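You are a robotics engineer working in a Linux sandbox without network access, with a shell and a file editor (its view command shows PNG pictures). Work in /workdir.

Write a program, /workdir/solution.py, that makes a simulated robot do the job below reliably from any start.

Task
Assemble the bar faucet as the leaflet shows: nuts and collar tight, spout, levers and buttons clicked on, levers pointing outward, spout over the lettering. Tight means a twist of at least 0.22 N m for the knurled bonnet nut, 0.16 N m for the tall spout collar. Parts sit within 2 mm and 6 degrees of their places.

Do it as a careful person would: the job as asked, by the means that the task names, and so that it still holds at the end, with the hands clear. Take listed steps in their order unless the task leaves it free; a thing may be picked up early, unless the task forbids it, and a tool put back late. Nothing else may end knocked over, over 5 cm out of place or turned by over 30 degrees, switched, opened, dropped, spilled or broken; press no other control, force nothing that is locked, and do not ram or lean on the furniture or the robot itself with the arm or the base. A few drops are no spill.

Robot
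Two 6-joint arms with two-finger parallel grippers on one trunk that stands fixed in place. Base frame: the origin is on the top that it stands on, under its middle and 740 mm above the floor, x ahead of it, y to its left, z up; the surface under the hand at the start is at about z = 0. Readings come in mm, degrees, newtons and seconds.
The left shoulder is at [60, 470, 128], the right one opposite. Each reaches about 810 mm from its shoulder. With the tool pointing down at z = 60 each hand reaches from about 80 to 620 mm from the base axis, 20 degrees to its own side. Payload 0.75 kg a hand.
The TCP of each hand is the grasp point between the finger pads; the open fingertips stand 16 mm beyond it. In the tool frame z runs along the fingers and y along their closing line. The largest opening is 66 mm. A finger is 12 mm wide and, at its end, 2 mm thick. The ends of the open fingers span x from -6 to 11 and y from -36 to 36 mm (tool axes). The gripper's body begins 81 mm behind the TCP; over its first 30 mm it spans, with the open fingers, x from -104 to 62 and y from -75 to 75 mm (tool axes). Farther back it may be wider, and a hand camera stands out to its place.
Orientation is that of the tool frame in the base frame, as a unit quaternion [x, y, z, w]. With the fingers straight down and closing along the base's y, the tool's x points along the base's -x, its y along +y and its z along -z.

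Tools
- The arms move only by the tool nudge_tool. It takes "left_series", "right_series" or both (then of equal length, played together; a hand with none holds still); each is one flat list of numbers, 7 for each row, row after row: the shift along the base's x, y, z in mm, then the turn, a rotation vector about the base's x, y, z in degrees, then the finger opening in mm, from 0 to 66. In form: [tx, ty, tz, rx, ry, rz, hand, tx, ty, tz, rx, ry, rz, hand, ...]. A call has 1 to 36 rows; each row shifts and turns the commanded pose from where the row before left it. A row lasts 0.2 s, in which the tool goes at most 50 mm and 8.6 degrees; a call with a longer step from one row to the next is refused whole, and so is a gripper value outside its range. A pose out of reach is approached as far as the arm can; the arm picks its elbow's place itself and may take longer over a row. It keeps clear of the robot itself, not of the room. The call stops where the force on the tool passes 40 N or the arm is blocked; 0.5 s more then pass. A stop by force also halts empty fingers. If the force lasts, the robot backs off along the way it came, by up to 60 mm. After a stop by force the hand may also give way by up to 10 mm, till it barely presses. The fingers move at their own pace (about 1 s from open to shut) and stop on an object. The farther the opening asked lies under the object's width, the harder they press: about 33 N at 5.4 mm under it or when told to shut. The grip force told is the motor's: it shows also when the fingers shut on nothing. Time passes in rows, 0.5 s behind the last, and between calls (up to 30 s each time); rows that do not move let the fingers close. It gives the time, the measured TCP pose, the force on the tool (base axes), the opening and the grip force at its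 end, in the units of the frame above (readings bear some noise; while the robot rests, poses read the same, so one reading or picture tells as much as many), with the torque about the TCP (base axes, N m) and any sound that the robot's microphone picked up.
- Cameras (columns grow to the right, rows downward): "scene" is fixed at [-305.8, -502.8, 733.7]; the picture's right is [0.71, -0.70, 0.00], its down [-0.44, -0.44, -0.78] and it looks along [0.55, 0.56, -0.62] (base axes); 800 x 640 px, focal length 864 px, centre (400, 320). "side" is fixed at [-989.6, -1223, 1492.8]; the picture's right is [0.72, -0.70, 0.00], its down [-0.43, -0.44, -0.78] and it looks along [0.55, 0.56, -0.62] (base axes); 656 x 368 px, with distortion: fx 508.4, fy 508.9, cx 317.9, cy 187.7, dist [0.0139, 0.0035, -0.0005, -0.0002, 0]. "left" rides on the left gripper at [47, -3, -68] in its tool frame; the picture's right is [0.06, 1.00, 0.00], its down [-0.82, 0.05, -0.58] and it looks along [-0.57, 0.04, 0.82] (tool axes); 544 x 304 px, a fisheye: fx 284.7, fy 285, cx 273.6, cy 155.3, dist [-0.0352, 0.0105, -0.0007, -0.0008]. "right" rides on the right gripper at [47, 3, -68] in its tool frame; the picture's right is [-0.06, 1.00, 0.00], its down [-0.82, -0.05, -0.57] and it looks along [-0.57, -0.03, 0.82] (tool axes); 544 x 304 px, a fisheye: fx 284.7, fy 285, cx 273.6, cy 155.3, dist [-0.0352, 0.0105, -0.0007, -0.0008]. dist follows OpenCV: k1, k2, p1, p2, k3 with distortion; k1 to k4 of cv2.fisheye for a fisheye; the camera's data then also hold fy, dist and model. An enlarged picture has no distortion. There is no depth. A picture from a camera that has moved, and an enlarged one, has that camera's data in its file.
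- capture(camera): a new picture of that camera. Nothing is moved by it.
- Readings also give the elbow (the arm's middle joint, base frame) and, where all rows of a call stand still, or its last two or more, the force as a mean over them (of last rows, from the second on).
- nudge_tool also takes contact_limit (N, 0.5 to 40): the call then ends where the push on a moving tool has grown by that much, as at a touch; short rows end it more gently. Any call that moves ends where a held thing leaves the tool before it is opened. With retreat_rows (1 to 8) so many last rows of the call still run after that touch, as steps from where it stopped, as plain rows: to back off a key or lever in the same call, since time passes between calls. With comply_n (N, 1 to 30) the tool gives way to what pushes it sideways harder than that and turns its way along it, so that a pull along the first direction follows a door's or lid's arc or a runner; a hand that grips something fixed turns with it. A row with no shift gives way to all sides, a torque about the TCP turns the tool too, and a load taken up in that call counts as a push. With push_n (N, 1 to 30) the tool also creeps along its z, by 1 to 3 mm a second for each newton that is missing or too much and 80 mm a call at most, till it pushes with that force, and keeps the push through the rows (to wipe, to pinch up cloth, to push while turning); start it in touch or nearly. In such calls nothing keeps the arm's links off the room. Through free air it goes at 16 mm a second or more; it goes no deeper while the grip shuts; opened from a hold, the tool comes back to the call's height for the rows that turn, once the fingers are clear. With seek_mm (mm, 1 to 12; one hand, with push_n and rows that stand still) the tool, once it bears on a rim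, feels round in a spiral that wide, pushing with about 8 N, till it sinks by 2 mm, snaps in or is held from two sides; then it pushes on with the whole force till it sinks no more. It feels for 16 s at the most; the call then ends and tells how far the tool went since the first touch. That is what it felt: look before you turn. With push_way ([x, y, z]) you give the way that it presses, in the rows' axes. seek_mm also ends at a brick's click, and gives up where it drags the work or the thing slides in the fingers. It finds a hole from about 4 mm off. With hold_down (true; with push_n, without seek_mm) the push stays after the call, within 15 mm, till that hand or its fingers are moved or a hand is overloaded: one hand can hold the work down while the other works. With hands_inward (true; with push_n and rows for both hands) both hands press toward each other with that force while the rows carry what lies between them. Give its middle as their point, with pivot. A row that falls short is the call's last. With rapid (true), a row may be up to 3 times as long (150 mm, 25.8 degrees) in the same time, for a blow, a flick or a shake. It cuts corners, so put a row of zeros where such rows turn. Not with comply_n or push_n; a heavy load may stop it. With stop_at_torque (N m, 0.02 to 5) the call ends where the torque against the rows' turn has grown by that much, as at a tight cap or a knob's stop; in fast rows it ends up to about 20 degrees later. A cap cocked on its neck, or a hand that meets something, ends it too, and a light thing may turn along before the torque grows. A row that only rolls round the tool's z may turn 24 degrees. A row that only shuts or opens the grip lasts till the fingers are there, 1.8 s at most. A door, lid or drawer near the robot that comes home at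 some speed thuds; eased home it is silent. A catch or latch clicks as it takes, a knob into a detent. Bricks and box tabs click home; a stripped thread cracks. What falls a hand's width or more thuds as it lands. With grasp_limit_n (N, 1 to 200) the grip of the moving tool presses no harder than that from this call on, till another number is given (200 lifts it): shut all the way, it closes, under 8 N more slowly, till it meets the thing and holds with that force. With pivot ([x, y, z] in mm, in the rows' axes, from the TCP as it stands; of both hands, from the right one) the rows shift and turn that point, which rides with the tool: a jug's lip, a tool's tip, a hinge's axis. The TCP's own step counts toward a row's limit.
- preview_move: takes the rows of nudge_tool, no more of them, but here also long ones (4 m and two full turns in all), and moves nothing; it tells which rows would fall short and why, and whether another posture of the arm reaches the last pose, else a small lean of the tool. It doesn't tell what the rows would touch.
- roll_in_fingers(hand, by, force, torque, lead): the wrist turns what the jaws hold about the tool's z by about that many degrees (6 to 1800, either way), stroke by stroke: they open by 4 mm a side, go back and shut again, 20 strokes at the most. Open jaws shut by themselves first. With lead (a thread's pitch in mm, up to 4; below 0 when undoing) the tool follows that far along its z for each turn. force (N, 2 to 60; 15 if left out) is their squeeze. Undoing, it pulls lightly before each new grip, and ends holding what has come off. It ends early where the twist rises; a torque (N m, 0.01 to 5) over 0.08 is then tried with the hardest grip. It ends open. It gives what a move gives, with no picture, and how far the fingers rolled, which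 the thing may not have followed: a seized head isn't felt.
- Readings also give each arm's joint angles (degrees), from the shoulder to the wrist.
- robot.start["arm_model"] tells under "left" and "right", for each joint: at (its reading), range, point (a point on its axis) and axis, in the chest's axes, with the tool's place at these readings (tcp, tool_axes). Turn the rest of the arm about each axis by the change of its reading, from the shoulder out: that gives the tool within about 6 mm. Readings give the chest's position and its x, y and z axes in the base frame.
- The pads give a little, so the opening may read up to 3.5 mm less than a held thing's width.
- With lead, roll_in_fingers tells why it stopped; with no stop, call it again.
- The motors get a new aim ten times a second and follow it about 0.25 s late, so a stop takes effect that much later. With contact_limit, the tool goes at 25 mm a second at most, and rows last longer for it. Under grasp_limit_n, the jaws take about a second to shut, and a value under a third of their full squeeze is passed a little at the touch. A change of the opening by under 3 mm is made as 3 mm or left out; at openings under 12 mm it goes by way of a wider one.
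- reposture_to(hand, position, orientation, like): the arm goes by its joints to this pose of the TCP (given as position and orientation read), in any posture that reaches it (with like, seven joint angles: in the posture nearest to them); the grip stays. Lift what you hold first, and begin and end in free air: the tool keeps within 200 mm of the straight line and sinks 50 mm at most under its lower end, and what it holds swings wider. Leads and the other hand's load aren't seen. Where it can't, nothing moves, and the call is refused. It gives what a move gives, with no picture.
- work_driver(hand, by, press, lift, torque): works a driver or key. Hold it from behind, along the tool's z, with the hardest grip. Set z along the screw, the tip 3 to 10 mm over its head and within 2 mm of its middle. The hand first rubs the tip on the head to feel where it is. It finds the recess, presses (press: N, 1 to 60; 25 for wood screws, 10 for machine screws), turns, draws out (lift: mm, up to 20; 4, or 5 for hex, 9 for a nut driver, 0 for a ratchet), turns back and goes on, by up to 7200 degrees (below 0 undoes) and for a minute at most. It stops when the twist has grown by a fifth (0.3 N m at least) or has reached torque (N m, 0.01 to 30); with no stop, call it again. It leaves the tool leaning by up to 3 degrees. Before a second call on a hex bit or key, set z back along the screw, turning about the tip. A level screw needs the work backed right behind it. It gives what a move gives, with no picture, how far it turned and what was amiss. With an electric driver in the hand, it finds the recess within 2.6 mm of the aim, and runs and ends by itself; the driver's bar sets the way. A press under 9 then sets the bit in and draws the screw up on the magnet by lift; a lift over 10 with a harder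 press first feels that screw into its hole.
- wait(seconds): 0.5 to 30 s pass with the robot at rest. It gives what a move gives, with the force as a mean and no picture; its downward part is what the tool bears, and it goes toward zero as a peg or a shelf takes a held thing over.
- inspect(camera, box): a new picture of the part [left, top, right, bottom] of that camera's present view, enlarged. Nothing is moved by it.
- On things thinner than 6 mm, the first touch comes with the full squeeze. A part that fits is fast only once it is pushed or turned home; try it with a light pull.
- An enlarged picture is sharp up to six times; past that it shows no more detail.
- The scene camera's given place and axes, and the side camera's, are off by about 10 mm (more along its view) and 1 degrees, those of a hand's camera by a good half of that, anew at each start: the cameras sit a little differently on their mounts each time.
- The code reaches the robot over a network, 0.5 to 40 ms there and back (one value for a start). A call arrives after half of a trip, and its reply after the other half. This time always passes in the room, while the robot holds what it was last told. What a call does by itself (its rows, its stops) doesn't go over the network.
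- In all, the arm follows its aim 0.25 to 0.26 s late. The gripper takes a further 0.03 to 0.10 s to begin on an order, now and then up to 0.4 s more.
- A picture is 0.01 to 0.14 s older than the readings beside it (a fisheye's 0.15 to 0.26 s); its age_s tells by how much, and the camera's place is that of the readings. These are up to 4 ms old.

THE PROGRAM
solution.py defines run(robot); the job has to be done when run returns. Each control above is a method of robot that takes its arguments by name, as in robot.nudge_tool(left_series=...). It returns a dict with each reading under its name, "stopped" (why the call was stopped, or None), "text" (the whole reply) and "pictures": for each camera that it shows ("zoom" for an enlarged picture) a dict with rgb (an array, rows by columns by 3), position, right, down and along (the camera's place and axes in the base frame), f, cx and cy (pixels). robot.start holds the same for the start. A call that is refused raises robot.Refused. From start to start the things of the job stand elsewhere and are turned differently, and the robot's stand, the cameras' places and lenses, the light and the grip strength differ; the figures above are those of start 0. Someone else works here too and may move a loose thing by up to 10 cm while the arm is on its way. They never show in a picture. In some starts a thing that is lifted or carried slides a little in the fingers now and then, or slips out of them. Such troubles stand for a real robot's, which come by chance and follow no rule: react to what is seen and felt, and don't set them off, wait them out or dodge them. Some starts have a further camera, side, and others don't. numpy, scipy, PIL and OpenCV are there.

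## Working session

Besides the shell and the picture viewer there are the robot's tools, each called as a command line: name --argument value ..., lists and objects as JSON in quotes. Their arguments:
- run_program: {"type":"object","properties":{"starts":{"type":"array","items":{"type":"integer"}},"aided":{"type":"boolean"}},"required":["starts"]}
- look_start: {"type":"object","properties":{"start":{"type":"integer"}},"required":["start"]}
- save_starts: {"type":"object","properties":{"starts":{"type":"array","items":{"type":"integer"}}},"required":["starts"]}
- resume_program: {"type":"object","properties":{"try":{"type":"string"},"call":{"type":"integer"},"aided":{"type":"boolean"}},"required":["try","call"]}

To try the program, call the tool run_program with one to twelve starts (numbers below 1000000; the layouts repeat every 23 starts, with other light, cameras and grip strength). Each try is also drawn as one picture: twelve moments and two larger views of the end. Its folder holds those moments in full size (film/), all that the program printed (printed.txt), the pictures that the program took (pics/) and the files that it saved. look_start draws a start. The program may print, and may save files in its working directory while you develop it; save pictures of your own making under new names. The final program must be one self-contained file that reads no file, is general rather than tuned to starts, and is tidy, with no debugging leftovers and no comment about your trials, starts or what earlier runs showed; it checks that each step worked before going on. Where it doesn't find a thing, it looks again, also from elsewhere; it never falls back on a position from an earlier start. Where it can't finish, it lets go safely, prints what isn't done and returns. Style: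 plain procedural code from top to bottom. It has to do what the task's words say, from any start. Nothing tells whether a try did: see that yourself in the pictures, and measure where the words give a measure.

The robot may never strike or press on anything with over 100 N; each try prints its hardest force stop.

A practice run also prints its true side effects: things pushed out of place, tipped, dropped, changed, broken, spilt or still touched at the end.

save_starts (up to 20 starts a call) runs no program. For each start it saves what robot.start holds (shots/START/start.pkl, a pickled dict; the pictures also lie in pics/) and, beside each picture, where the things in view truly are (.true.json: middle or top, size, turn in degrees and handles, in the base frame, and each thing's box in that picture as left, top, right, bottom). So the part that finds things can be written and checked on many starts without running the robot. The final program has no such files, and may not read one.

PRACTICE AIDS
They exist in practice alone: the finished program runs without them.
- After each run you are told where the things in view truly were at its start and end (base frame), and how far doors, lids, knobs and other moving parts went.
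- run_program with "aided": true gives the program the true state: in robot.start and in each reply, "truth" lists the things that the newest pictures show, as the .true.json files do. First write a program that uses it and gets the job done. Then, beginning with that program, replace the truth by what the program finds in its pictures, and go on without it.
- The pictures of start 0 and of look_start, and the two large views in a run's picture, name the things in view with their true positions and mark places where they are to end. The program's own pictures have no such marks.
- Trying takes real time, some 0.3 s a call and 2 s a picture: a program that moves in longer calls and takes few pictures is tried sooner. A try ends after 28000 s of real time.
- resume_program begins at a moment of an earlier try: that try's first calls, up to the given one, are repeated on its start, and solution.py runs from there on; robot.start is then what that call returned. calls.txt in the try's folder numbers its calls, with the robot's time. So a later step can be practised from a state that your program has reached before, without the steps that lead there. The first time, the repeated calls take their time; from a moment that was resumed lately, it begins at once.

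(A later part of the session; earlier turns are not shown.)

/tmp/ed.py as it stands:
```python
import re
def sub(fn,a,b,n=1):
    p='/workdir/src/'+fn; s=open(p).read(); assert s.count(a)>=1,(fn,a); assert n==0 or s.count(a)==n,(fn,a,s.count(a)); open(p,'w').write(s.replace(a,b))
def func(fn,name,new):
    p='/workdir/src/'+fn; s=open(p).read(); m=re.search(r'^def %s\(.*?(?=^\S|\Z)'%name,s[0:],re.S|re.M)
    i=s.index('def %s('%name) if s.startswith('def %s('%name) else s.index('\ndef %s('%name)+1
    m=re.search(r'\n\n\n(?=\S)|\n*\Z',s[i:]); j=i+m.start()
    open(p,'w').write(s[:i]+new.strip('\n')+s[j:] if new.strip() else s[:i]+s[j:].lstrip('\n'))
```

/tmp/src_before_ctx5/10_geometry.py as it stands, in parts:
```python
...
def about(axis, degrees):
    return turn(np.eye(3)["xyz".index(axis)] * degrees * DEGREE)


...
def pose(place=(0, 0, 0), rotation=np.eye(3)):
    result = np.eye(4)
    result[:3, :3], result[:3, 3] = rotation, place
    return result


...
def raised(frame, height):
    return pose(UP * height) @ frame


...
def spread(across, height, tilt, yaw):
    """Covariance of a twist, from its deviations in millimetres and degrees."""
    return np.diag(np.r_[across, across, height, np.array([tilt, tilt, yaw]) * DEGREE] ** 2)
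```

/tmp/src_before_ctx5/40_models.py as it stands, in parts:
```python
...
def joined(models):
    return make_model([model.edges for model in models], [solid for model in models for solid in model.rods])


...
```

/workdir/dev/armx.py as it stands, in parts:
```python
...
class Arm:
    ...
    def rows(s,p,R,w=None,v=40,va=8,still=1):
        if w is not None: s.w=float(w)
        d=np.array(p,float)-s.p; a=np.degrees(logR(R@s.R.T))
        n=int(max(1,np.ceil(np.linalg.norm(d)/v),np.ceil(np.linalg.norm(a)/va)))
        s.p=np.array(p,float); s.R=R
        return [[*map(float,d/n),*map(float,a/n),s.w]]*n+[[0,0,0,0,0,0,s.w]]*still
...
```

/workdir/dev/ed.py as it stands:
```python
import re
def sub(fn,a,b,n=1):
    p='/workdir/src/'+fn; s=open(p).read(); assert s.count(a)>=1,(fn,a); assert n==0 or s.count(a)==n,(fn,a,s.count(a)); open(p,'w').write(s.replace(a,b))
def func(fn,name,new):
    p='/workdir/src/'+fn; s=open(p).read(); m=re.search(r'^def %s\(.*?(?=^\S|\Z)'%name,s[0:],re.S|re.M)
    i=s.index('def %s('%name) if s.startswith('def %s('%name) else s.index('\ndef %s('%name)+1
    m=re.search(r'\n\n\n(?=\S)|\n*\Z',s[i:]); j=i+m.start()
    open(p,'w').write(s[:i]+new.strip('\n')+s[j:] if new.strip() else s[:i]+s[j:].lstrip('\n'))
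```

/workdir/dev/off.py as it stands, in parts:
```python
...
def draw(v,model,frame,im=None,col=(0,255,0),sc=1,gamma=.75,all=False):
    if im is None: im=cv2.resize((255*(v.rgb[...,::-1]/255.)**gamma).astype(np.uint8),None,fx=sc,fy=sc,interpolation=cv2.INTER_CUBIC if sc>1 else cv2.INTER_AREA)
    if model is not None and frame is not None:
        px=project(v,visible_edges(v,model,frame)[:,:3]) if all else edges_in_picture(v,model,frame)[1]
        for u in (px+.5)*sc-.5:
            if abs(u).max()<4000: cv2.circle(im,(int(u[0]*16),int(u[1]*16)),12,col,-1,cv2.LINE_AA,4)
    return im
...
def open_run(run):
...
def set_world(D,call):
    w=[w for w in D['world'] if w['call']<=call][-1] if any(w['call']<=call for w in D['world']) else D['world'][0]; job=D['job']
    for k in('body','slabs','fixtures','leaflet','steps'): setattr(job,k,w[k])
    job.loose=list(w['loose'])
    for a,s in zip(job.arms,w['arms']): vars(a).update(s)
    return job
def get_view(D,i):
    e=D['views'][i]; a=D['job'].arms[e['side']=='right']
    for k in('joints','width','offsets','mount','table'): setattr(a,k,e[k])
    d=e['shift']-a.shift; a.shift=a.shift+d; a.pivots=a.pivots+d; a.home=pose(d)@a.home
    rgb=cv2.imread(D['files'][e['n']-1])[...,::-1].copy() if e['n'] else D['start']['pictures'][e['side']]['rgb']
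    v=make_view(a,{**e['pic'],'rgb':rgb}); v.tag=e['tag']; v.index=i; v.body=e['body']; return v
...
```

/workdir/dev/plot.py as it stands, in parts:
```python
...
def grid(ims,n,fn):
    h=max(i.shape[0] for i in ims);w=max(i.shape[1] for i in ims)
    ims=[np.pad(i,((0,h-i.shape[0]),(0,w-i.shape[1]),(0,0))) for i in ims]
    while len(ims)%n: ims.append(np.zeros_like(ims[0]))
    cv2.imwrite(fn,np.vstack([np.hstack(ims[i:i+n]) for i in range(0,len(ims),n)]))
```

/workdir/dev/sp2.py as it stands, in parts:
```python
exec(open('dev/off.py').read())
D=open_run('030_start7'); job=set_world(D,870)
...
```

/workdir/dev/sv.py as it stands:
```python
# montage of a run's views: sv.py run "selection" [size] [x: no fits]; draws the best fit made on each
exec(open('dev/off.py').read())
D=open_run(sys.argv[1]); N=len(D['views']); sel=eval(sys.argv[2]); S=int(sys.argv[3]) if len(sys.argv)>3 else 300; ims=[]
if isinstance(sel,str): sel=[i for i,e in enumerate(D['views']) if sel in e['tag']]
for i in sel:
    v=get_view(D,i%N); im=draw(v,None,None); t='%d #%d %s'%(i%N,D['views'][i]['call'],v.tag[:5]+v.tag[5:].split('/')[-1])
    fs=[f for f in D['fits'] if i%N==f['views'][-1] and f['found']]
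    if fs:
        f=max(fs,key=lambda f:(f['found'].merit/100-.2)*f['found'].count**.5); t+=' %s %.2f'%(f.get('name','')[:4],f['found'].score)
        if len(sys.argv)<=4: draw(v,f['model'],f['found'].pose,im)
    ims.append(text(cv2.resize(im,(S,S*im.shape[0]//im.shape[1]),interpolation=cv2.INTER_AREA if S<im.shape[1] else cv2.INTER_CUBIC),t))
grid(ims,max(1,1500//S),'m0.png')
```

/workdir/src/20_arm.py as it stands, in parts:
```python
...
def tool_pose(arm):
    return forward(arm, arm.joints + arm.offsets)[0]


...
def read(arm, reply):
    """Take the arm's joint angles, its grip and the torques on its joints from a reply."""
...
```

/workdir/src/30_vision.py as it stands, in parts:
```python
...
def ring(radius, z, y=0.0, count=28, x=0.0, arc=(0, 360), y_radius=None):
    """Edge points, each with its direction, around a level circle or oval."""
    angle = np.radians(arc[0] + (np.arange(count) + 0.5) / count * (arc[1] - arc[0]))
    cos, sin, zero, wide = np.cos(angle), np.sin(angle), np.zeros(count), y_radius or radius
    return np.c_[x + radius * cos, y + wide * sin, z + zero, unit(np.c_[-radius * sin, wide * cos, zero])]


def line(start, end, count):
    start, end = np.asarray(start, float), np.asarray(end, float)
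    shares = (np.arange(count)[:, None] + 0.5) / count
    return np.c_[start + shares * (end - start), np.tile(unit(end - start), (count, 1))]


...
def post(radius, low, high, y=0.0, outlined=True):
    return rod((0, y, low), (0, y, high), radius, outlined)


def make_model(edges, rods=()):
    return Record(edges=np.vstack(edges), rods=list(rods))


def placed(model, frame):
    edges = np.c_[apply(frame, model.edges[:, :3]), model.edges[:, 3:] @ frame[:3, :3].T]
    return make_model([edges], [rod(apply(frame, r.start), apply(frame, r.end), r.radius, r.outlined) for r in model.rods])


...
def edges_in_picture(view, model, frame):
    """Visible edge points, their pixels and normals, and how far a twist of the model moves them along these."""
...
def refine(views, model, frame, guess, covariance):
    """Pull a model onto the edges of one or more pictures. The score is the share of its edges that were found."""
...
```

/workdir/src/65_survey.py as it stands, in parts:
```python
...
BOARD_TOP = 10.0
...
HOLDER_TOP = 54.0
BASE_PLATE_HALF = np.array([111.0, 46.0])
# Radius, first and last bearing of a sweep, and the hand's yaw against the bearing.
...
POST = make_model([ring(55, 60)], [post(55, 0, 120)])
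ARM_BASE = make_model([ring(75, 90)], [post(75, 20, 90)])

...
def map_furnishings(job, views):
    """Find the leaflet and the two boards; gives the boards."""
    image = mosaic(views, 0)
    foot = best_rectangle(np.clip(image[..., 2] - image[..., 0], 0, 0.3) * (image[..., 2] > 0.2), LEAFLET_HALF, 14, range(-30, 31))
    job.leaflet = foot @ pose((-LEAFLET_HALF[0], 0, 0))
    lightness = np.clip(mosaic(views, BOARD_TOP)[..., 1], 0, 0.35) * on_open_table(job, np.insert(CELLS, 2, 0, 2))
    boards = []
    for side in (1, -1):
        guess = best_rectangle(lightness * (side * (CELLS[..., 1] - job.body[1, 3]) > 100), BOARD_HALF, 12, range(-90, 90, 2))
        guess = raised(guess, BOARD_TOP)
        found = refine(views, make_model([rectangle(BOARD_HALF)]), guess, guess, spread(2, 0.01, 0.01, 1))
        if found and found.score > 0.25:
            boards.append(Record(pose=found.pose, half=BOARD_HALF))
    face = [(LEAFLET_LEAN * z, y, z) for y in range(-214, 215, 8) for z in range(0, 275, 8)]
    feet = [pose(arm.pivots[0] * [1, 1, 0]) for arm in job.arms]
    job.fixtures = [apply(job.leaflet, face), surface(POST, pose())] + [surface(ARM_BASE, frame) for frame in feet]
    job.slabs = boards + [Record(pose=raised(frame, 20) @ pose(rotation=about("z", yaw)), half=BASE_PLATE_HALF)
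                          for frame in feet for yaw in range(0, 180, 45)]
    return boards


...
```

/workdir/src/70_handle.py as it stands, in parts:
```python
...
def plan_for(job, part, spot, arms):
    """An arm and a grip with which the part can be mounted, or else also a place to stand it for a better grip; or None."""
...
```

```bash
cd /workdir && cat > /tmp/t.py <<'EOF'
exec(open('dev/off.py').read())
ims=[]
for run in ('031_start4','031_start3','031_start1','031_start2'):
  D=open_run(run); job=set_world(D,165); job.lost_at=None
  idx=[i for i,e in enumerate(D['views']) if e['tag'].endswith('survey')]
  views=[get_view(D,i) for i in idx]
  side=line((100,-38,0),(100,38,0),14)
  M=joined([placed(make_model([side]),pose(rotation=about('z',y))) for y in range(0,360,45)]); M.rods=[post(75,0,90,0,False)]
  for arm in job.arms:
    g=pose((*arm.pivots[0][:2],10)); vs=[v for v in views if v.arm is arm]
    f=refine(vs,M,g,g,spread(4,.01,.01,1))
    print(run,arm.side,f and (f.pose[:3,3]-g[:3,3],f.score,f.count),[len(edges_in_picture(v,M,g)[0]) for v in vs])
    v=max(vs,key=lambda v:len(edges_in_picture(v,M,g)[0])); ims.append(draw(v,M,f.pose if f else g))
grid(ims[:6],3,'m0.png')
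EOF
python /tmp/t.py
```

```text
031_start4 left (array([-1.64,  0.84, -0.  ]), np.float64(0.42151241687268454), 388) [51, 47, 48, 47, 48, 47, 48, 48]
031_start4 right (array([ 8.44,  2.28, -0.  ]), np.float64(0.5802498944859869), 348) [46, 43, 44, 45, 44, 44, 44, 45]
031_start3 left (array([ 7.63, -0.9 , -0.  ]), np.float64(0.5196980871896498), 340) [45, 43, 43, 44, 44, 43, 43, 44]
031_start3 right (array([10.31, -0.33, -0.  ]), np.float64(0.5183567731849261), 342) [44, 43, 44, 44, 43, 45, 44, 44]
031_start1 left (array([ 9.69, -2.16, -0.  ]), np.float64(0.5657610400416271), 345) [46, 44, 44, 46, 44, 45, 44, 46]
031_start1 right (array([ 0.16,  3.12, -0.  ]), np.float64(0.627023728742444), 370) [45, 46, 45, 46, 48, 45, 46, 46]
031_start2 left (array([ 3.73, -3.98, -0.  ]), np.float64(0.45192090247788275), 334) [43, 43, 41, 41, 42, 41, 42, 41]
031_start2 right (array([ 4.93,  3.63, -0.  ]), np.float64(0.5934123265581392), 343) [44, 44, 43, 42, 43, 43, 44, 44]
```

View /workdir/m0.png

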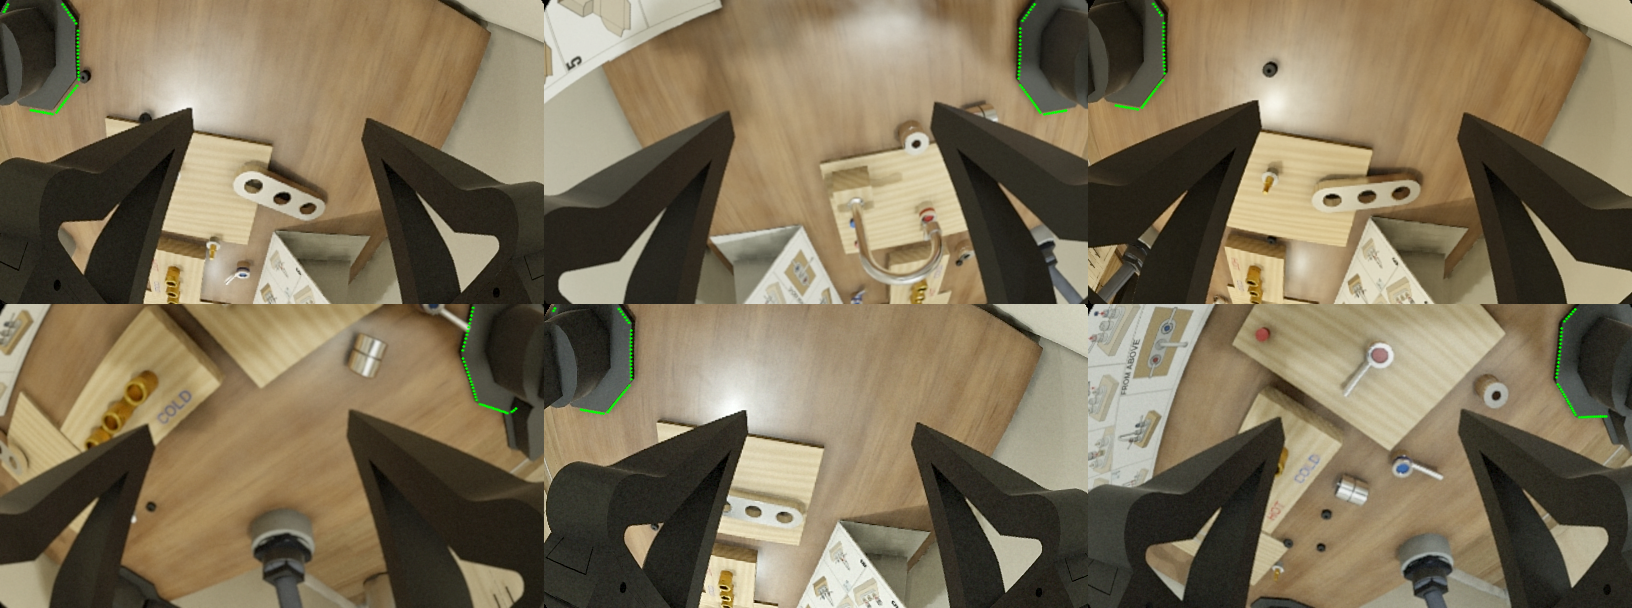

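```bash
cd /workdir && python - <<'EOF'
exec(open('dev/ed.py').read())
sub('65_survey.py','BASE_PLATE_HALF = np.array([111.0, 46.0])','BASE_PLATE_HALF = np.array([98.0, 41.0])')
sub('65_survey.py','ARM_BASE = make_model([ring(75, 90)], [post(75, 20, 90)])','ARM_BASE = make_model([ring(75, 90), ring(100, 12, count=100)], [post(75, 20, 90)])')
sub('65_survey.py','Record(pose=raised(frame, 20) @','Record(pose=raised(frame, BOARD_TOP) @')
EOF
cat > /tmp/t.py <<'EOF'
exec(open('dev/off.py').read())
D=open_run('031_start4'); job=set_world(D,165); job.lost_at=None
views=[get_view(D,i) for i,e in enumerate(D['views']) if e['tag'].endswith('survey')]
set_world(D,165); map_furnishings(job,views)
part=[p for p in job.loose if p.kind=='seal' and p.pose[1,3]>420][0]
for spot in job.steps[1:4]:
    t=time.time(); p=plan_for(job,part,spot,job.arms)
    print(spot.name,part.pose[:2,3],p and (p.arm.side,getattr(p,'cost',None),p.place is not None,p.grip[:3,2],p.grip[:3,1]),'%.1f'%(time.time()-t))
EOF
python /tmp/t.py; ./mk
```

```text
the seal at the hot port [171.37 434.92] ('left', np.float64(35.68298019791118), False, array([-0.25,  0.07, -0.97]), array([0.26, 0.97, 0.  ])) 3.4
the seal at the middle port [171.37 434.92] ('left', np.float64(36.37021187961792), False, array([ 0.,  0., -1.]), array([-0.5 , -0.87,  0.  ])) 3.7
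the seal at the cold port [171.37 434.92] ('left', np.float64(40.701476833600644), False, array([-0.25,  0.07, -0.97]), array([0.26, 0.97, 0.  ])) 4.4
```

run_program --starts '[1,2,3,4]'

```text
start 1: the program ran to its end; ended at 1432 s after 983 calls; force stops 0; side effects: none; picture: runs/032_start1/film.png
truly, at the start (base frame, mm): brass tap body middle [330.0, -1.0, 36.0], turned -88.0 degrees; chrome deck cover middle [370.0, 246.0, 18.0], turned 180.0 degrees; seat seal middle [206.0, 30.0, 5.0], turned 147.0 degrees; seat seal middle [163.0, 113.0, 5.0], turned -106.0 degrees; seat seal middle [219.0, 141.0, 10.0], turned 35.0 degrees; valve cartridge middle [320.0, 307.0, 33.0], turned -88.0 degrees; valve cartridge middle [197.0, 231.0, 23.0], turned 9.0 degrees; knurled bonnet nut middle [172.0, -284.0, 16.0], turned 8.0 degrees; knurled bonnet nut middle [479.0, -336.0, 16.0], turned 156.0 degrees; tall spout collar middle [211.0, -47.0, 18.0], turned 13.0 degrees; red banded lever middle [310.0, -202.0, 24.0], turned -90.0 degrees; blue banded lever middle [163.0, -136.0, 14.0], turned -160.0 degrees; index button middle [430.0, -165.0, 16.0], turned -90.0 degrees; index button middle [430.0, -225.0, 16.0], turned -90.0 degrees; gooseneck spout middle [375.0, -310.0, 100.0], turned -90.0 degrees; valve parts board middle [332.0, 263.0, 5.0], turned -88.0 degrees
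truly, at the end (base frame, mm): brass tap body middle [330.0, -1.0, 36.0], turned -88.0 degrees; chrome deck cover middle [330.0, 0.0, 44.0], turned 92.0 degrees; seat seal middle [331.0, 0.0, 51.0], turned 141.0 degrees; seat seal middle [332.0, -51.0, 51.0], turned -73.0 degrees; seat seal middle [329.0, 50.0, 51.0], turned 150.0 degrees; valve cartridge middle [328.0, 50.0, 80.0], turned -115.0 degrees; valve cartridge middle [332.0, -52.0, 80.0], turned 27.0 degrees; knurled bonnet nut middle [329.0, 50.0, 74.0], turned -168.0 degrees; knurled bonnet nut middle [481.0, -336.0, 16.0], turned 149.0 degrees; tall spout collar middle [211.0, -47.0, 18.0], turned 13.0 degrees; red banded lever middle [310.0, -202.0, 24.0], turned -90.0 degrees; blue banded lever middle [163.0, -136.0, 14.0], turned -160.0 degrees; index button middle [430.0, -164.0, 16.0], turned -90.0 degrees; index button middle [430.0, -224.0, 16.0], turned -90.0 degrees; gooseneck spout middle [375.0, -309.0, 100.0], turned -90.0 degrees; valve parts board middle [332.0, 263.0, 5.0], turned -88.0 degrees
#459 nut1: the nut does not sit right
#466 nut1: the nut is no longer there
#554 nut1: the nut does not go on
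#638 nut1: the nut does not go on
#722 nut1: the nut does not go on
#804 nut1: the nut does not go on
#886 nut1: the nut does not go on
#963 nut1: the nut does not go on
Not done: the nut at the hot port, the nut at the cold port, the collar at the middle port, the red lever at the hot port, the blue lever at the cold port, the red button at the hot port, the blue button at the cold port, the spout at the middle port.
calls 983 pics 383 real 2230 cpu 327

start 2: the program ran to its end; ended at 1387 s after 937 calls; force stops 1, the hardest at 40 N; side effects: none; picture: runs/032_start2/film.png
truly, at the start (base frame, mm): brass tap body middle [275.0, -40.0, 36.0], turned -90.0 degrees; chrome deck cover middle [112.0, 312.0, 8.0], turned -114.0 degrees; seat seal middle [173.0, 56.0, 5.0], turned -58.0 degrees; seat seal middle [366.0, 9.0, 5.0], turned -154.0 degrees; seat seal middle [205.0, 381.0, 5.0], turned -103.0 degrees; valve cartridge middle [275.0, 255.0, 33.0], turned -90.0 degrees; valve cartridge middle [365.0, 79.0, 23.0], turned 113.0 degrees; knurled bonnet nut middle [409.0, -87.0, 16.0], turned -84.0 degrees; knurled bonnet nut middle [230.0, -431.0, 16.0], turned -109.0 degrees; tall spout collar middle [66.0, -298.0, 18.0], turned -33.0 degrees; red banded lever middle [260.0, -252.0, 24.0], turned -90.0 degrees; blue banded lever middle [97.0, -197.0, 14.0], turned -142.0 degrees; index button middle [380.0, -215.0, 16.0], turned -90.0 degrees; index button middle [380.0, -275.0, 16.0], turned -90.0 degrees; gooseneck spout middle [325.0, -360.0, 100.0], turned -90.0 degrees; spout parts board middle [285.0, -290.0, 27.0], turned -90.0 degrees
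truly, at the end (base frame, mm): brass tap body middle [274.0, -39.0, 36.0], turned -90.0 degrees; chrome deck cover middle [273.0, -39.0, 44.0], turned 90.0 degrees; seat seal middle [273.0, 11.0, 51.0], turned -106.0 degrees; seat seal middle [273.0, -39.0, 51.0], turned -96.0 degrees; valve cartridge middle [273.0, 12.0, 80.0], turned -105.0 degrees; valve cartridge middle [273.0, -90.0, 80.0], turned 68.0 degrees; knurled bonnet nut middle [274.0, 11.0, 70.0], turned -96.0 degrees; knurled bonnet nut middle [274.0, -90.0, 70.0], turned 14.0 degrees; tall spout collar middle [274.0, -39.0, 76.0], turned -6.0 degrees; red banded lever middle [274.0, 36.0, 101.0], turned -90.0 degrees; blue banded lever middle [273.0, -115.0, 101.0], turned -90.0 degrees; index button middle [274.0, 11.0, 116.0], turned -76.0 degrees; index button middle [274.0, -90.0, 116.0], turned -61.0 degrees; gooseneck spout middle [232.0, -38.0, 146.0], turned -91.0 degrees; spout parts board middle [285.0, -290.0, 27.0], turned -90.0 degrees; valve parts board middle [285.0, 210.0, 5.0], turned -90.0 degrees
#271 seal-1: the seal is no longer there
#749 leve-1: the lever is no longer there
The faucet is assembled.
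calls 937 pics 343 real 2163 cpu 288

start 3: the program ran to its end; ended at 2387 s after 1836 calls; force stops 0; side effects: none; picture: runs/032_start3/film.png
truly, at the start (base frame, mm): brass tap body middle [307.0, 2.0, 36.0], turned -90.0 degrees; chrome deck cover middle [476.0, 299.0, 17.0], turned -165.0 degrees; seat seal middle [319.0, 453.0, 5.0], turned -105.0 degrees; seat seal middle [336.0, 125.0, 5.0], turned -64.0 degrees; seat seal middle [174.0, 137.0, 5.0], turned -140.0 degrees; valve cartridge middle [335.0, 301.0, 33.0], turned -88.0 degrees; valve cartridge middle [189.0, 183.0, 23.0], turned 129.0 degrees; knurled bonnet nut middle [253.0, -408.0, 16.0], turned 57.0 degrees; knurled bonnet nut middle [517.0, -249.0, 16.0], turned 47.0 degrees; tall spout collar middle [172.0, -251.0, 18.0], turned -53.0 degrees; red banded lever middle [310.0, -202.0, 24.0], turned -90.0 degrees; blue banded lever middle [166.0, -366.0, 14.0], turned -148.0 degrees; index button middle [430.0, -165.0, 16.0], turned -90.0 degrees; index button middle [430.0, -225.0, 16.0], turned -90.0 degrees; gooseneck spout middle [375.0, -310.0, 100.0], turned -90.0 degrees; spout parts board middle [335.0, -240.0, 27.0], turned -90.0 degrees
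truly, at the end (base frame, mm): brass tap body middle [306.0, 2.0, 36.0], turned -90.0 degrees; chrome deck cover middle [306.0, 3.0, 44.0], turned -90.0 degrees; seat seal middle [305.0, 52.0, 51.0], turned 154.0 degrees; seat seal middle [306.0, 2.0, 51.0], turned -100.0 degrees; valve cartridge middle [305.0, 53.0, 80.0], turned -118.0 degrees; valve cartridge middle [306.0, -49.0, 80.0], turned 9.0 degrees; knurled bonnet nut middle [306.0, -49.0, 70.0], turned 97.0 degrees; knurled bonnet nut middle [305.0, 53.0, 70.0], turned -9.0 degrees; tall spout collar middle [306.0, 2.0, 76.0], turned -98.0 degrees; red banded lever middle [304.0, 78.0, 101.0], turned -87.0 degrees; blue banded lever middle [306.0, -73.0, 101.0], turned -90.0 degrees; index button middle [305.0, 53.0, 116.0], turned -45.0 degrees; index button middle [306.0, -49.0, 116.0], turned -83.0 degrees; gooseneck spout middle [485.0, -257.0, 19.0], turned -81.0 degrees; valve parts board middle [347.0, 256.0, 5.0], turned -88.0 degrees; spout parts board middle [347.0, -269.0, 27.0], turned -97.0 degrees
#207 seal1: the seal is no longer there
#225 seal1: the left arm was held up on its way
#428 cart-1: the cartridge is no longer there
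#586 nut-1: the nut slipped out of the fingers
#1044 spou0: error("OpenCV(4.12.0) /io/opencv/modules/imgproc/src/imgwarp.cpp:1703: error: (-215:Assertion failed) !_map1.empty() in function 'remap'\n")
#1051 spou0: error("OpenCV(4.12.0) /io/opencv/modules/imgproc/src/imgwarp.cpp:1703: error: (-215:Assertion failed) !_map1.empty() in function 'remap'\n")
#1068 spou0: the spout is no longer there
#1233 spou0: no spout is to be seen
#1354 spou0: no spout is to be seen
#1471 spou0: no spout is to be seen
#1588 spou0: no spout is to be seen
#1714 spou0: no spout is to be seen
#1829 spou0: no spout is to be seen
Not done: the spout at the middle port.
calls 1836 pics 934 real 3362 cpu 616

start 4: the program ran to its end; ended at 581 s after 333 calls; force stops 0; side effects: none; picture: runs/032_start4/film.png
truly, at the start (base frame, mm): brass tap body middle [321.0, 10.0, 36.0], turned -92.0 degrees; chrome deck cover middle [490.0, 291.0, 15.0], turned -21.0 degrees; seat seal middle [175.0, 429.0, 5.0], turned 40.0 degrees; seat seal middle [212.0, 1.0, 5.0], turned 53.0 degrees; seat seal middle [278.0, 378.0, 9.0], turned -145.0 degrees; valve cartridge middle [325.0, 305.0, 33.0], turned -90.0 degrees; valve cartridge middle [398.0, 154.0, 33.0], turned 80.0 degrees; knurled bonnet nut middle [329.0, -371.0, 16.0], turned 30.0 degrees; knurled bonnet nut middle [213.0, -68.0, 16.0], turned -81.0 degrees; tall spout collar middle [232.0, -382.0, 18.0], turned -175.0 degrees; red banded lever middle [310.0, -202.0, 24.0], turned -90.0 degrees; blue banded lever middle [452.0, 47.0, 14.0], turned -118.0 degrees; index button middle [430.0, -165.0, 16.0], turned -90.0 degrees; index button middle [430.0, -225.0, 16.0], turned -90.0 degrees; gooseneck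 spout middle [375.0, -310.0, 100.0], turned -90.0 degrees; spout parts board middle [335.0, -240.0, 27.0], turned -90.0 degrees
truly, at the end (base frame, mm): brass tap body middle [321.0, 10.0, 36.0], turned -92.0 degrees; chrome deck cover middle [322.0, 9.0, 44.0], turned -92.0 degrees; seat seal middle [175.0, 429.0, 5.0], turned 40.0 degrees; seat seal middle [324.0, 60.0, 51.0], turned 89.0 degrees; seat seal middle [278.0, 378.0, 9.0], turned -145.0 degrees; valve cartridge middle [325.0, 305.0, 33.0], turned -90.0 degrees; valve cartridge middle [398.0, 154.0, 33.0], turned 80.0 degrees; knurled bonnet nut middle [329.0, -371.0, 16.0], turned 30.0 degrees; knurled bonnet nut middle [213.0, -68.0, 16.0], turned -81.0 degrees; tall spout collar middle [232.0, -382.0, 18.0], turned -175.0 degrees; red banded lever middle [310.0, -202.0, 24.0], turned -90.0 degrees; blue banded lever middle [452.0, 47.0, 14.0], turned -118.0 degrees; index button middle [430.0, -165.0, 16.0], turned -90.0 degrees; index button middle [430.0, -225.0, 16.0], turned -90.0 degrees; gooseneck spout middle [375.0, -310.0, 100.0], turned -90.0 degrees; valve parts board middle [335.0, 260.0, 5.0], turned -90.0 degrees
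#245 seal0: the left arm was held up on its way
#252 seal0: the left arm was held up on its way
#266 seal0: the left arm was held up on its way
#282 seal0: the left arm was held up on its way
#290 seal0: the left arm was held up on its way
#297 seal0: the left arm was held up on its way
#309 seal0: the left arm was held up on its way
#324 seal0: the left arm was held up on its way
Not done: the seal at the middle port, the seal at the cold port, the cartridge at the hot port, the cartridge at the cold port, the nut at the hot port, the nut at the cold port, the collar at the middle port, the red lever at the hot port, the blue lever at the cold port, the red button at the hot port, the blue button at the cold port, the spout at the middle port.
calls 333 pics 175 real 912 cpu 166
```

```bash
cd /workdir; ./lg 032_start1 425 505
```

```text
#426 v206 -> examine ( nut [172.9 -281.8 14.8] tilt 0 yaw 0 m4.3) cpu 2.4
#426 v206 -> plan_for plan right cost 31 slant 15 place False cpu 1.7
#426 v206 pick right ( nut [172.9 -281.8 14.8] tilt 0 yaw 0 m4.3) [3.1 5.5 12.7] tilt 165 yaw -120
#428 v207 fit nut 0.71 n81 moved [-0.2 -0.3 -0.4 -0.8 -0. 0. ]
#432 v208 fit nut 0.68 n79 moved [0.1 0.2 0.6 -0.2 -0.1 0. ]
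#435 v208 -> take_hold w 33.9 tq [0. -2.1 -1.4 0. -0. 0.1]
#437 v209 fit nut 0.62 n68 moved [-0. 0.2 0.2 -0.4 0.2 -0. ]
#437 v209 -> sight_held True [2.2 0.1 13.9] z [2.5 0. -9.7]
#440 v210 fit nut 0.64 n68 moved [-0. -0.1 0.1 -0.1 0.3 -0.2]
#440 v210 -> sight_held True [2.1 0.1 13.8] z [2.5 0.1 -9.7]
#441 v211 fit asm 0.61 n357 moved [0.6 -0. -0.1 -0.1 -0. -0.1]
#441 v211 -> sight_body [330.6 1.4 72.3] tilt 0 yaw 2
#443 v212 fit nut 0.61 n68 moved [0. 0. 0.1 0.1 0. -0. ]
#443 v212 -> sight_held True [2.1 0.1 13.7] z [2.5 0.1 -9.7]
#447 v212 -> bring_over [0.5 50.6 46.7] tilt 0 yaw -165 cpu 1.2
#455 v212 -> sink True [-0.1 50.6 1.5] tilt 0 yaw -165 w 33.6 tq [0.5 -2.8 -0.3 -0.2 -0.2 -0. ]
#457 v212 check <nut 1> right
#458 v213 fit asm 0.57 n600 moved [0.3 0.9 4.3 -0. -0.2 0.1]
#458 v213 -> sight_body [330.9 2.3 76.6] tilt 0 yaw 2
#459 v214 fit asm 0.51 n81 moved [-0.3 -0.6 -5.1 0.6 0.1 -0. ]
#459 v214 TROUBLE the nut does not sit right @ carry_out/check/check_part
#459 v214 recover 
#459 v214 free_hand left
#459 v214 free_hand right
#460 v214 regain_body right
#463 v216 fit asm 0.55 n705 moved [-1.2 -0.6 -3.9 0.1 0.1 0.2]
#463 v216 carry_out <nut 1>
#463 v216 -> plan_for plan left cost 19 slant 0 place False cpu 4.8
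#463 v216 examine left ( nut [328.5 52.4 74.1] tilt 1 yaw -163 m4.0)
#466 v217 TROUBLE the nut is no longer there @ carry_out/fetch/examine/lose
#466 v217 recover 
#466 v217 free_hand left
#467 v217 free_hand right
#467 v217 regain_body left
#470 v219 fit asm 0.55 n702 moved [0.5 0.5 -0.1 -0.1 0. -0.1]
#470 v219 carry_out <nut 1>
#486 v229 -> plan_for plan right cost 30 slant 15 place False cpu 4.3
#486 v229 examine right ( nut [480.8 -333. 14.2] tilt 1 yaw -0 m4.8)
#489 v230 -> identify at [480.8 -333. ] ( nut [480.2 -333.3 15.5] tilt 1 yaw 0 m4.6) cpu 1.5
#496 v236 fit nut 0.76 n91 moved [0.2 -0.3 0.8 -0. -0. -0. ]
#496 v236 -> examine ( nut [480.2 -333.5 16. ] tilt 1 yaw 0 m4.6) cpu 8.3
#496 v236 -> plan_for plan right cost 30 slant 15 place False cpu 3.0
#496 v236 pick right ( nut [480.2 -333.5 16. ] tilt 1 yaw 0 m4.6) [-0. 0.1 14.4] tilt 165 yaw -75
#498 v237 fit nut 0.74 n95 moved [0.2 0.4 -0.7 -0.1 0.2 -0. ]
#502 v238 fit nut 0.74 n97 moved [-0.3 -0.5 0.9 -0.1 -0. -0. ]
#505 v238 -> take_hold w 33.6 tq [0.7 -2.3 -0.9 -0.1 -0.3 0. ]
```

```bash
cd /workdir && python dev/sv.py 032_start1 "[212,213]" 750
```

```text
(no output)
```

View /workdir/m0.png

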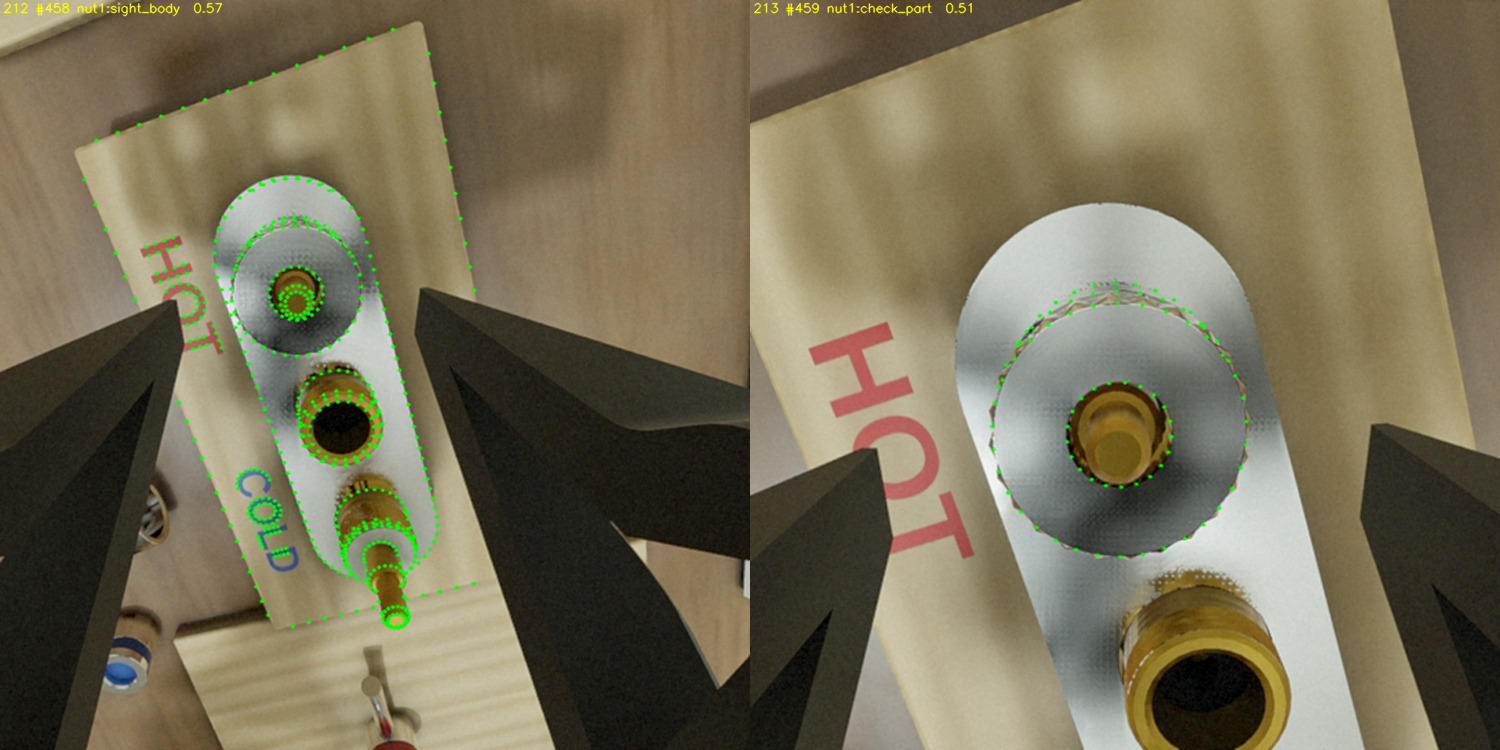

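```bash
cd /workdir && cat > /tmp/t.py <<'EOF'
exec(open('dev/off.py').read())
D=open_run('032_start1')
for m in D['move']:
    if 454<=m['call']<=458: print(m['call'],m['reply']['time_s'],m['reply']['right_position'],m['reply']['right_width'],len(m['args'].get('right_series',[]))//7, np.array(m['args'].get('right_series',[])).reshape(-1,7)[:,2])
for i in (211,212,213):
    e=D['views'][i]; print(i,e['call'],e['pic']['position'],e['pic'].get('age_s'))
# statistics: body fits, z move and how far camera moved between the move's reply and the picture
import collections
for run in ('032_start1','032_start2','032_start3'):
    D=open_run(run); rows=[]
    for f in D['fits']:
        if f['found'] and f['tag'].endswith('sight_body'):
            e=D['views'][f['views'][-1]]; a=D['job'].arms[e['side']=='right']
            v=get_view(D,f['views'][-1])
            moved=v.tool[:3,3]-tool_pose(a)[:3,3]
            rows.append((f['tag'].split(':')[1].split('/')[0],e['side'],f['found'].pose[2,3]-72,moved[2],np.hypot(*moved[:2]),e['pic'].get('age_s')))
    for k in sorted({r[0] for r in rows}):
        R=np.array([r[2:] for r in rows if r[0]==k],float); print(run,k,len(R),'dz',R[:,0].round(1),'\n      arm dz',R[:,1].round(1))
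EOF
python /tmp/t.py
```

```text
454 647.4 [326.1, 48.2, 88.4] 33.6 3 [-2.68 -2.68  0.  ]
455 648.4 [325.9, 47.8, 86.3] 33.6 2 [2.56 0.  ]
456 649.9 [325.9, 47.9, 86.4] 46.7 2 [0. 0.]
457 651.9 [326.0, 48.6, 143.0] 46.7 7 [ 26.53  10.99  15.    14.99 -11.46   4.02   0.  ]
211 443 [332.4  74.3 220.8] 0.226
212 458 [333.1  76.2 221.7] 0.227
213 459 [333.1  76.2 222. ] 0.237
032_start1 bring_over 24 dz [ 0.4  0.2 -0.   0.3  0.2  0.3  0.  -0.1 -0.   0.1  0.3  0.2 -0.1 -0.3 -0.2 -0.2 -0.1 -0.   0.2  0.2  0.1  0.1  0.2  0.1] 
      arm dz [ 0.4 -0.2 -0.1  0.2  0.2  0.4  0.1 -0.1  0.   0.1  0.2  0.2 -0.   0.1  0.2 -0.1  0.3  0.2  0.1  0.1  0.4  0.2  0.4  0.1]
032_start1 check 7 dz [0.1 0.5 0.2 0.3 0.3 0.3 4.6] 
      arm dz [-0.1  0.1 -0.   0.3  0.2  0.2  0.4]
032_start1 put_on 1 dz [0.7] 
      arm dz [0.]
032_start2 bring_over 13 dz [ 0.1  0.2  0.3  0.2  0.3 -0.1  0.2 -0.1  0.3  0.3  0.8  0.   0.1] 
      arm dz [ 0.2 -0.1 -0.  -0.1  0.1  0.1  0.2 -0.7 -0.1 -0.2  0.3  0.1 -0.3]
032_start2 check 21 dz [ 0.1  0.9  0.6  0.9  0.3  0.9  0.2 -0.   0.7  0.5  0.1  0.5  1.2  0.1  0.8  0.7  1.2  0.3  0.2  0.2 -0.1] 
      arm dz [-0.   0.2  0.   0.3 -0.1  0.3  0.1 -0.2  0.1  0.1 -0.2  0.   0.3 -0.   0.4  0.5 -0.2  0.1  0.2  0.2  0.1]
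032_start2 put_on 1 dz [0.9] 
      arm dz [-0.4]
032_start2 screw_down 12 dz [ 0.7  0.8  0.6  0.4  0.8  0.5  1.   1.1  0.   0.   0.3 -0. ] 
      arm dz [ 0.2  0.3  0.1  0.  -0.2 -0.  -0.   0.1  0.1 -0.  -0.1 -0.1]
032_start2 stand_over 7 dz [ 0.2  0.2  0.4  0.5  0.4 -0.1  0.3] 
      arm dz [-0.   0.1  0.2 -0.2 -0.  -0.1  0.4]
032_start3 bring_over 13 dz [-0.5  0.4  0.3  0.4  0.3  0.2 -0.2  0.3  0.2 -0.1 -0.1 -0.3 -0.2] 
      arm dz [-0.3 -0.3  0.1  0.2 -0.1  0.  -0.7 -0.5 -0.1 -0.1 -0.   0.2 -0.4]
032_start3 check 20 dz [-0.3 -0.2  0.5  1.2  0.4  0.3  0.5  0.7  0.4  0.2  0.1  0.   1.1  0.   0.2  0.1 -0.2 -0.   0.5 -0.1] 
      arm dz [-0.2 -0.2  0.   0.3 -0.2 -0.3 -0.2  0.1  0.2  0.2 -0.1 -0.2  0.1  0.2 -0.2 -0.1 -0.4 -0.1 -0.   0. ]
032_start3 put_on 1 dz [0.3] 
      arm dz [-0.2]
032_start3 screw_down 12 dz [ 0.3  0.2  0.2  0.6  0.5  0.5  0.7  0.4 -0.1  0.1 -0.2 -0.2] 
      arm dz [-0.2 -0.1 -0.1 -0.  -0.1  0.   0.4 -0.  -0.4  0.  -0.4 -0.3]
032_start3 stand_over 7 dz [-0.4 -0.6  0.4 -0.  -0.3 -0.2 -0.1] 
      arm dz [-0.2 -0.2 -0.2 -0.2  0.1 -0.3 -0. ]
```

```bash
cd /workdir && ./lg 032_start4 228 300 | grep -v -E "fit asm|free_hand|recover|regain_body"
```

```text
#230 v140 fit seal 0.51 n50 moved [-0. 0.1 0.1 0.4 0.2 -0. ]
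#230 v140 -> sight_held True [3.3 -0.1 13.1] z [0. 0.1 -10. ]
#236 v140 -> bring_over [-0. 50.2 7.7] tilt 0 yaw 30
#237 v140 -> sink True [-0.3 50.3 2.6] tilt 0 yaw 30 w 16.9 tq [0.1 -2. -1.5 -0.1 0.4 0. ]
#239 v140 check <seal 1> left
#240 v141 -> sight_body [323.2 13.5 71.7] tilt 0 yaw -2
#241 v142 -> check_seal None
#241 v142 carry_out <seal 0>
#241 v142 -> plan_for plan left cost 37 slant 0 place False cpu 3.0
#241 v142 examine left ( seal [171.1 435. 5.4] tilt 0 yaw -0 m2.4)
#243 v143 -> identify at [171.1 435. ] ( seal [168. 432.3 6.9] tilt 1 yaw 0 m2.8) cpu 1.6
#245 v144 !! left hand out of reach, approached as far as the arm can: row 31 (row 31: the arm would meet the robot's body; short by 11.0 mm and 0.0 degrees)
#245 v144 TROUBLE the left arm was held up on its way @ carry_out/fetch/examine/travel
#250 v146 carry_out <seal 0>
#250 v146 -> plan_for plan left cost 41 slant 15 place False cpu 3.0
#250 v146 examine left ( seal [168. 432.3 6.9] tilt 1 yaw 0 m2.8)
#252 v146 !! left hand out of reach, approached as far as the arm can: row 21 (row 21: the arm would meet the robot's body; short by 18.0 mm and 0.0 degrees)
#252 v146 TROUBLE the left arm was held up on its way @ carry_out/fetch/examine/travel
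#257 v148 carry_out <seal 0>
#257 v148 -> plan_for plan left cost 41 slant 15 place False cpu 2.8
#257 v148 examine left ( seal [168. 432.3 6.9] tilt 1 yaw 0 m2.8)
#259 v148 !! left hand out of reach, approached as far as the arm can: row 21 (row 21: the arm would meet the robot's body; short by 14.0 mm and 0.0 degrees)
#260 v149 -> identify at [168. 432.3] ( seal [168.3 432.2 4.6] tilt 1 yaw 0 m3.2) cpu 1.5
#264 v151 !! left hand out of reach, approached as far as the arm can: row 1 (row 1: the arm would meet the robot's body; short by 9.0 mm and 0.0 degrees)
#265 v152 fit seal 0.54 n74 moved [0.1 -0.8 0.6 -1.1 0.1 0. ]
#265 v152 -> examine ( seal [168.2 431.7 4.5] tilt 1 yaw -0 m3.2) cpu 4.1
#265 v152 -> plan_for plan left cost 40 slant 0 place False cpu 1.7
#265 v152 pick left ( seal [168.2 431.7 4.5] tilt 1 yaw -0 m3.2) [-2.9 1.6 15.3] tilt 180 yaw -30
#266 v152 !! left hand out of reach, approached as far as the arm can: row 14 (row 14: the arm would meet the robot's body; short by 25.0 mm and 0.0 degrees)
#266 v152 TROUBLE the left arm was held up on its way @ carry_out/fetch/pick/take_hold/travel
#272 v154 carry_out <seal 0>
#272 v154 -> plan_for plan left cost 40 slant 0 place False cpu 2.7
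#272 v154 examine left ( seal [168.2 431.7 4.5] tilt 1 yaw -0 m3.2)
#275 v155 -> identify at [168.2 431.7] ( seal [168.9 431.9 5.4] tilt 1 yaw -0 m3.0) cpu 1.4
#280 v159 fit seal 0.68 n74 moved [-0.5 -0.1 1.3 0.6 0.2 -0. ]
#280 v159 -> examine ( seal [168.8 431.7 5.8] tilt 1 yaw -0 m3.0) cpu 4.6
#280 v159 -> plan_for plan left cost 38 slant 0 place False cpu 1.8
#280 v159 pick left ( seal [168.8 431.7 5.8] tilt 1 yaw -0 m3.0) [-2.9 1.6 15.3] tilt 180 yaw -30
#282 v159 !! left hand out of reach, approached as far as the arm can: row 16 (row 16: the arm would meet the robot's body; short by 15.0 mm and 0.0 degrees)
#282 v159 TROUBLE the left arm was held up on its way @ carry_out/fetch/pick/take_hold/travel
#288 v161 carry_out <seal 0>
#288 v161 -> plan_for plan left cost 38 slant 0 place False cpu 2.9
#288 v161 examine left ( seal [168.8 431.7 5.8] tilt 1 yaw -0 m3.0)
#290 v161 !! left hand out of reach, approached as far as the arm can: row 20 (row 20: the arm would meet the robot's body; short by 4.0 mm and 0.0 degrees)
#290 v161 TROUBLE the left arm was held up on its way @ carry_out/fetch/examine/travel
#295 v163 carry_out <seal 0>
#295 v163 -> plan_for plan left cost 38 slant 0 place False cpu 2.8
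#295 v163 examine left ( seal [168.8 431.7 5.8] tilt 1 yaw -0 m3.0)
#297 v163 !! left hand out of reach, approached as far as the arm can: row 21 (row 21: the arm would meet the robot's body; short by 18.0 mm and 0.0 degrees)
#297 v163 TROUBLE the left arm was held up on its way @ carry_out/fetch/examine/travel
```

```bash
cd /workdir && ./lg 032_start3 200 240 | grep -v -E "fit asm|free_hand|recover|regain_body"; grep -B3 -A3 "!!" runs/032_start2/log.txt | grep -v -i "snap\|click" | grep -E "!!" | cut -c1-200 | head -20
```

```text
#200 v125 -> sink True [-0.6 -0.1 -27.8] tilt 0 yaw 180 w 49.2 tq [0.2 -2.5 -0.3 -0. 0.1 0.1]
#202 v125 check <cover 0> left
#204 v126 -> sight_body [313.1 1. 71.7] tilt 0 yaw 0
#205 v127 -> check_part [-0.1 0.2 -27.7] tilt 1 yaw 180
#205 v127 carry_out <seal 1>
#205 v127 -> plan_for plan left cost 43 slant 15 place False cpu 2.1
#205 v127 examine left ( seal [342.8 123.1 4.9] tilt 0 yaw -0 m2.8)
#207 v128 TROUBLE the seal is no longer there @ carry_out/fetch/examine/lose
#211 v130 carry_out <seal 1>
#214 v132 -> identify at [336. 124.] ( seal [342.5 123.6 4.2] tilt 1 yaw -0 m3.0) cpu 1.5
#215 v133 -> plan_for plan left cost 41 slant 15 place False cpu 2.3
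#215 v133 examine left ( seal [342.5 123.6 4.2] tilt 1 yaw -0 m3.0)
#217 v134 -> identify at [342.5 123.6] ( seal [342.3 123.8 4.6] tilt 1 yaw 0 m2.4) cpu 1.7
#225 v141 !! left hand out of reach, approached as far as the arm can: row 27 (row 27: the arm can't take that pose from this posture; short by 2.0 mm and 4.0 degrees)
#225 v141 TROUBLE the left arm was held up on its way @ carry_out/fetch/examine/travel
#229 v143 carry_out <seal 1>
#229 v143 -> plan_for plan left cost 41 slant 15 place False cpu 2.2
#229 v143 examine left ( seal [342.3 123.8 4.6] tilt 1 yaw 0 m2.4)
#231 v144 -> identify at [342.3 123.8] ( seal [342.2 123.8 4.8] tilt 1 yaw -0 m2.2) cpu 1.6
#239 v151 fit seal 0.45 n74 moved [0.4 0.3 -0.3 -0.5 -0.7 0. ]
#239 v151 -> examine ( seal [342.7 124.1 4.4] tilt 0 yaw -0 m2.2) cpu 8.6
#239 v151 -> plan_for plan left cost 41 slant 15 place False cpu 1.1
#239 v151 pick left ( seal [342.7 124.1 4.4] tilt 0 yaw -0 m2.2) [0. 6.3 14. ] tilt 165 yaw -90
#272 v151    !! the left upper arm leant on something, up to 40 N | hardest press of base, trunk or arm so far: 40 N | stopped in row 6 (left hand): the force on the tool passed its limit at 40 N (the
#273 v151    !! the left upper arm leant on something, up to 25 N | hardest press of base, trunk or arm so far: 40 N
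#274 v151    !! hardest press of base, trunk or arm so far: 40 N
#277 v153     !! hardest press of base, trunk or arm so far: 40 N
#278 v153     !! the left upper arm leant on something, up to 28 N | hardest press of base, trunk or arm so far: 40 N
#281 v155     !! hardest press of base, trunk or arm so far: 40 N
#285 v158      !! hardest press of base, trunk or arm so far: 40 N
#287 v159      !! hardest press of base, trunk or arm so far: 40 N
#288 v159      !! hardest press of base, trunk or arm so far: 40 N
#289 v159      !! hardest press of base, trunk or arm so far: 40 N
#291 v160      !! hardest press of base, trunk or arm so far: 40 N
#292 v160      !! hardest press of base, trunk or arm so far: 40 N
#293 v160      !! hardest press of base, trunk or arm so far: 40 N
#294 v160      !! hardest press of base, trunk or arm so far: 40 N
#295 v160      !! hardest press of base, trunk or arm so far: 40 N
#296 v160      !! hardest press of base, trunk or arm so far: 40 N
#297 v160     !! hardest press of base, trunk or arm so far: 40 N
#299 v161     !! hardest press of base, trunk or arm so far: 40 N
#301 v162     !! hardest press of base, trunk or arm so far: 40 N
#302 v162     !! hardest press of base, trunk or arm so far: 40 N
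```

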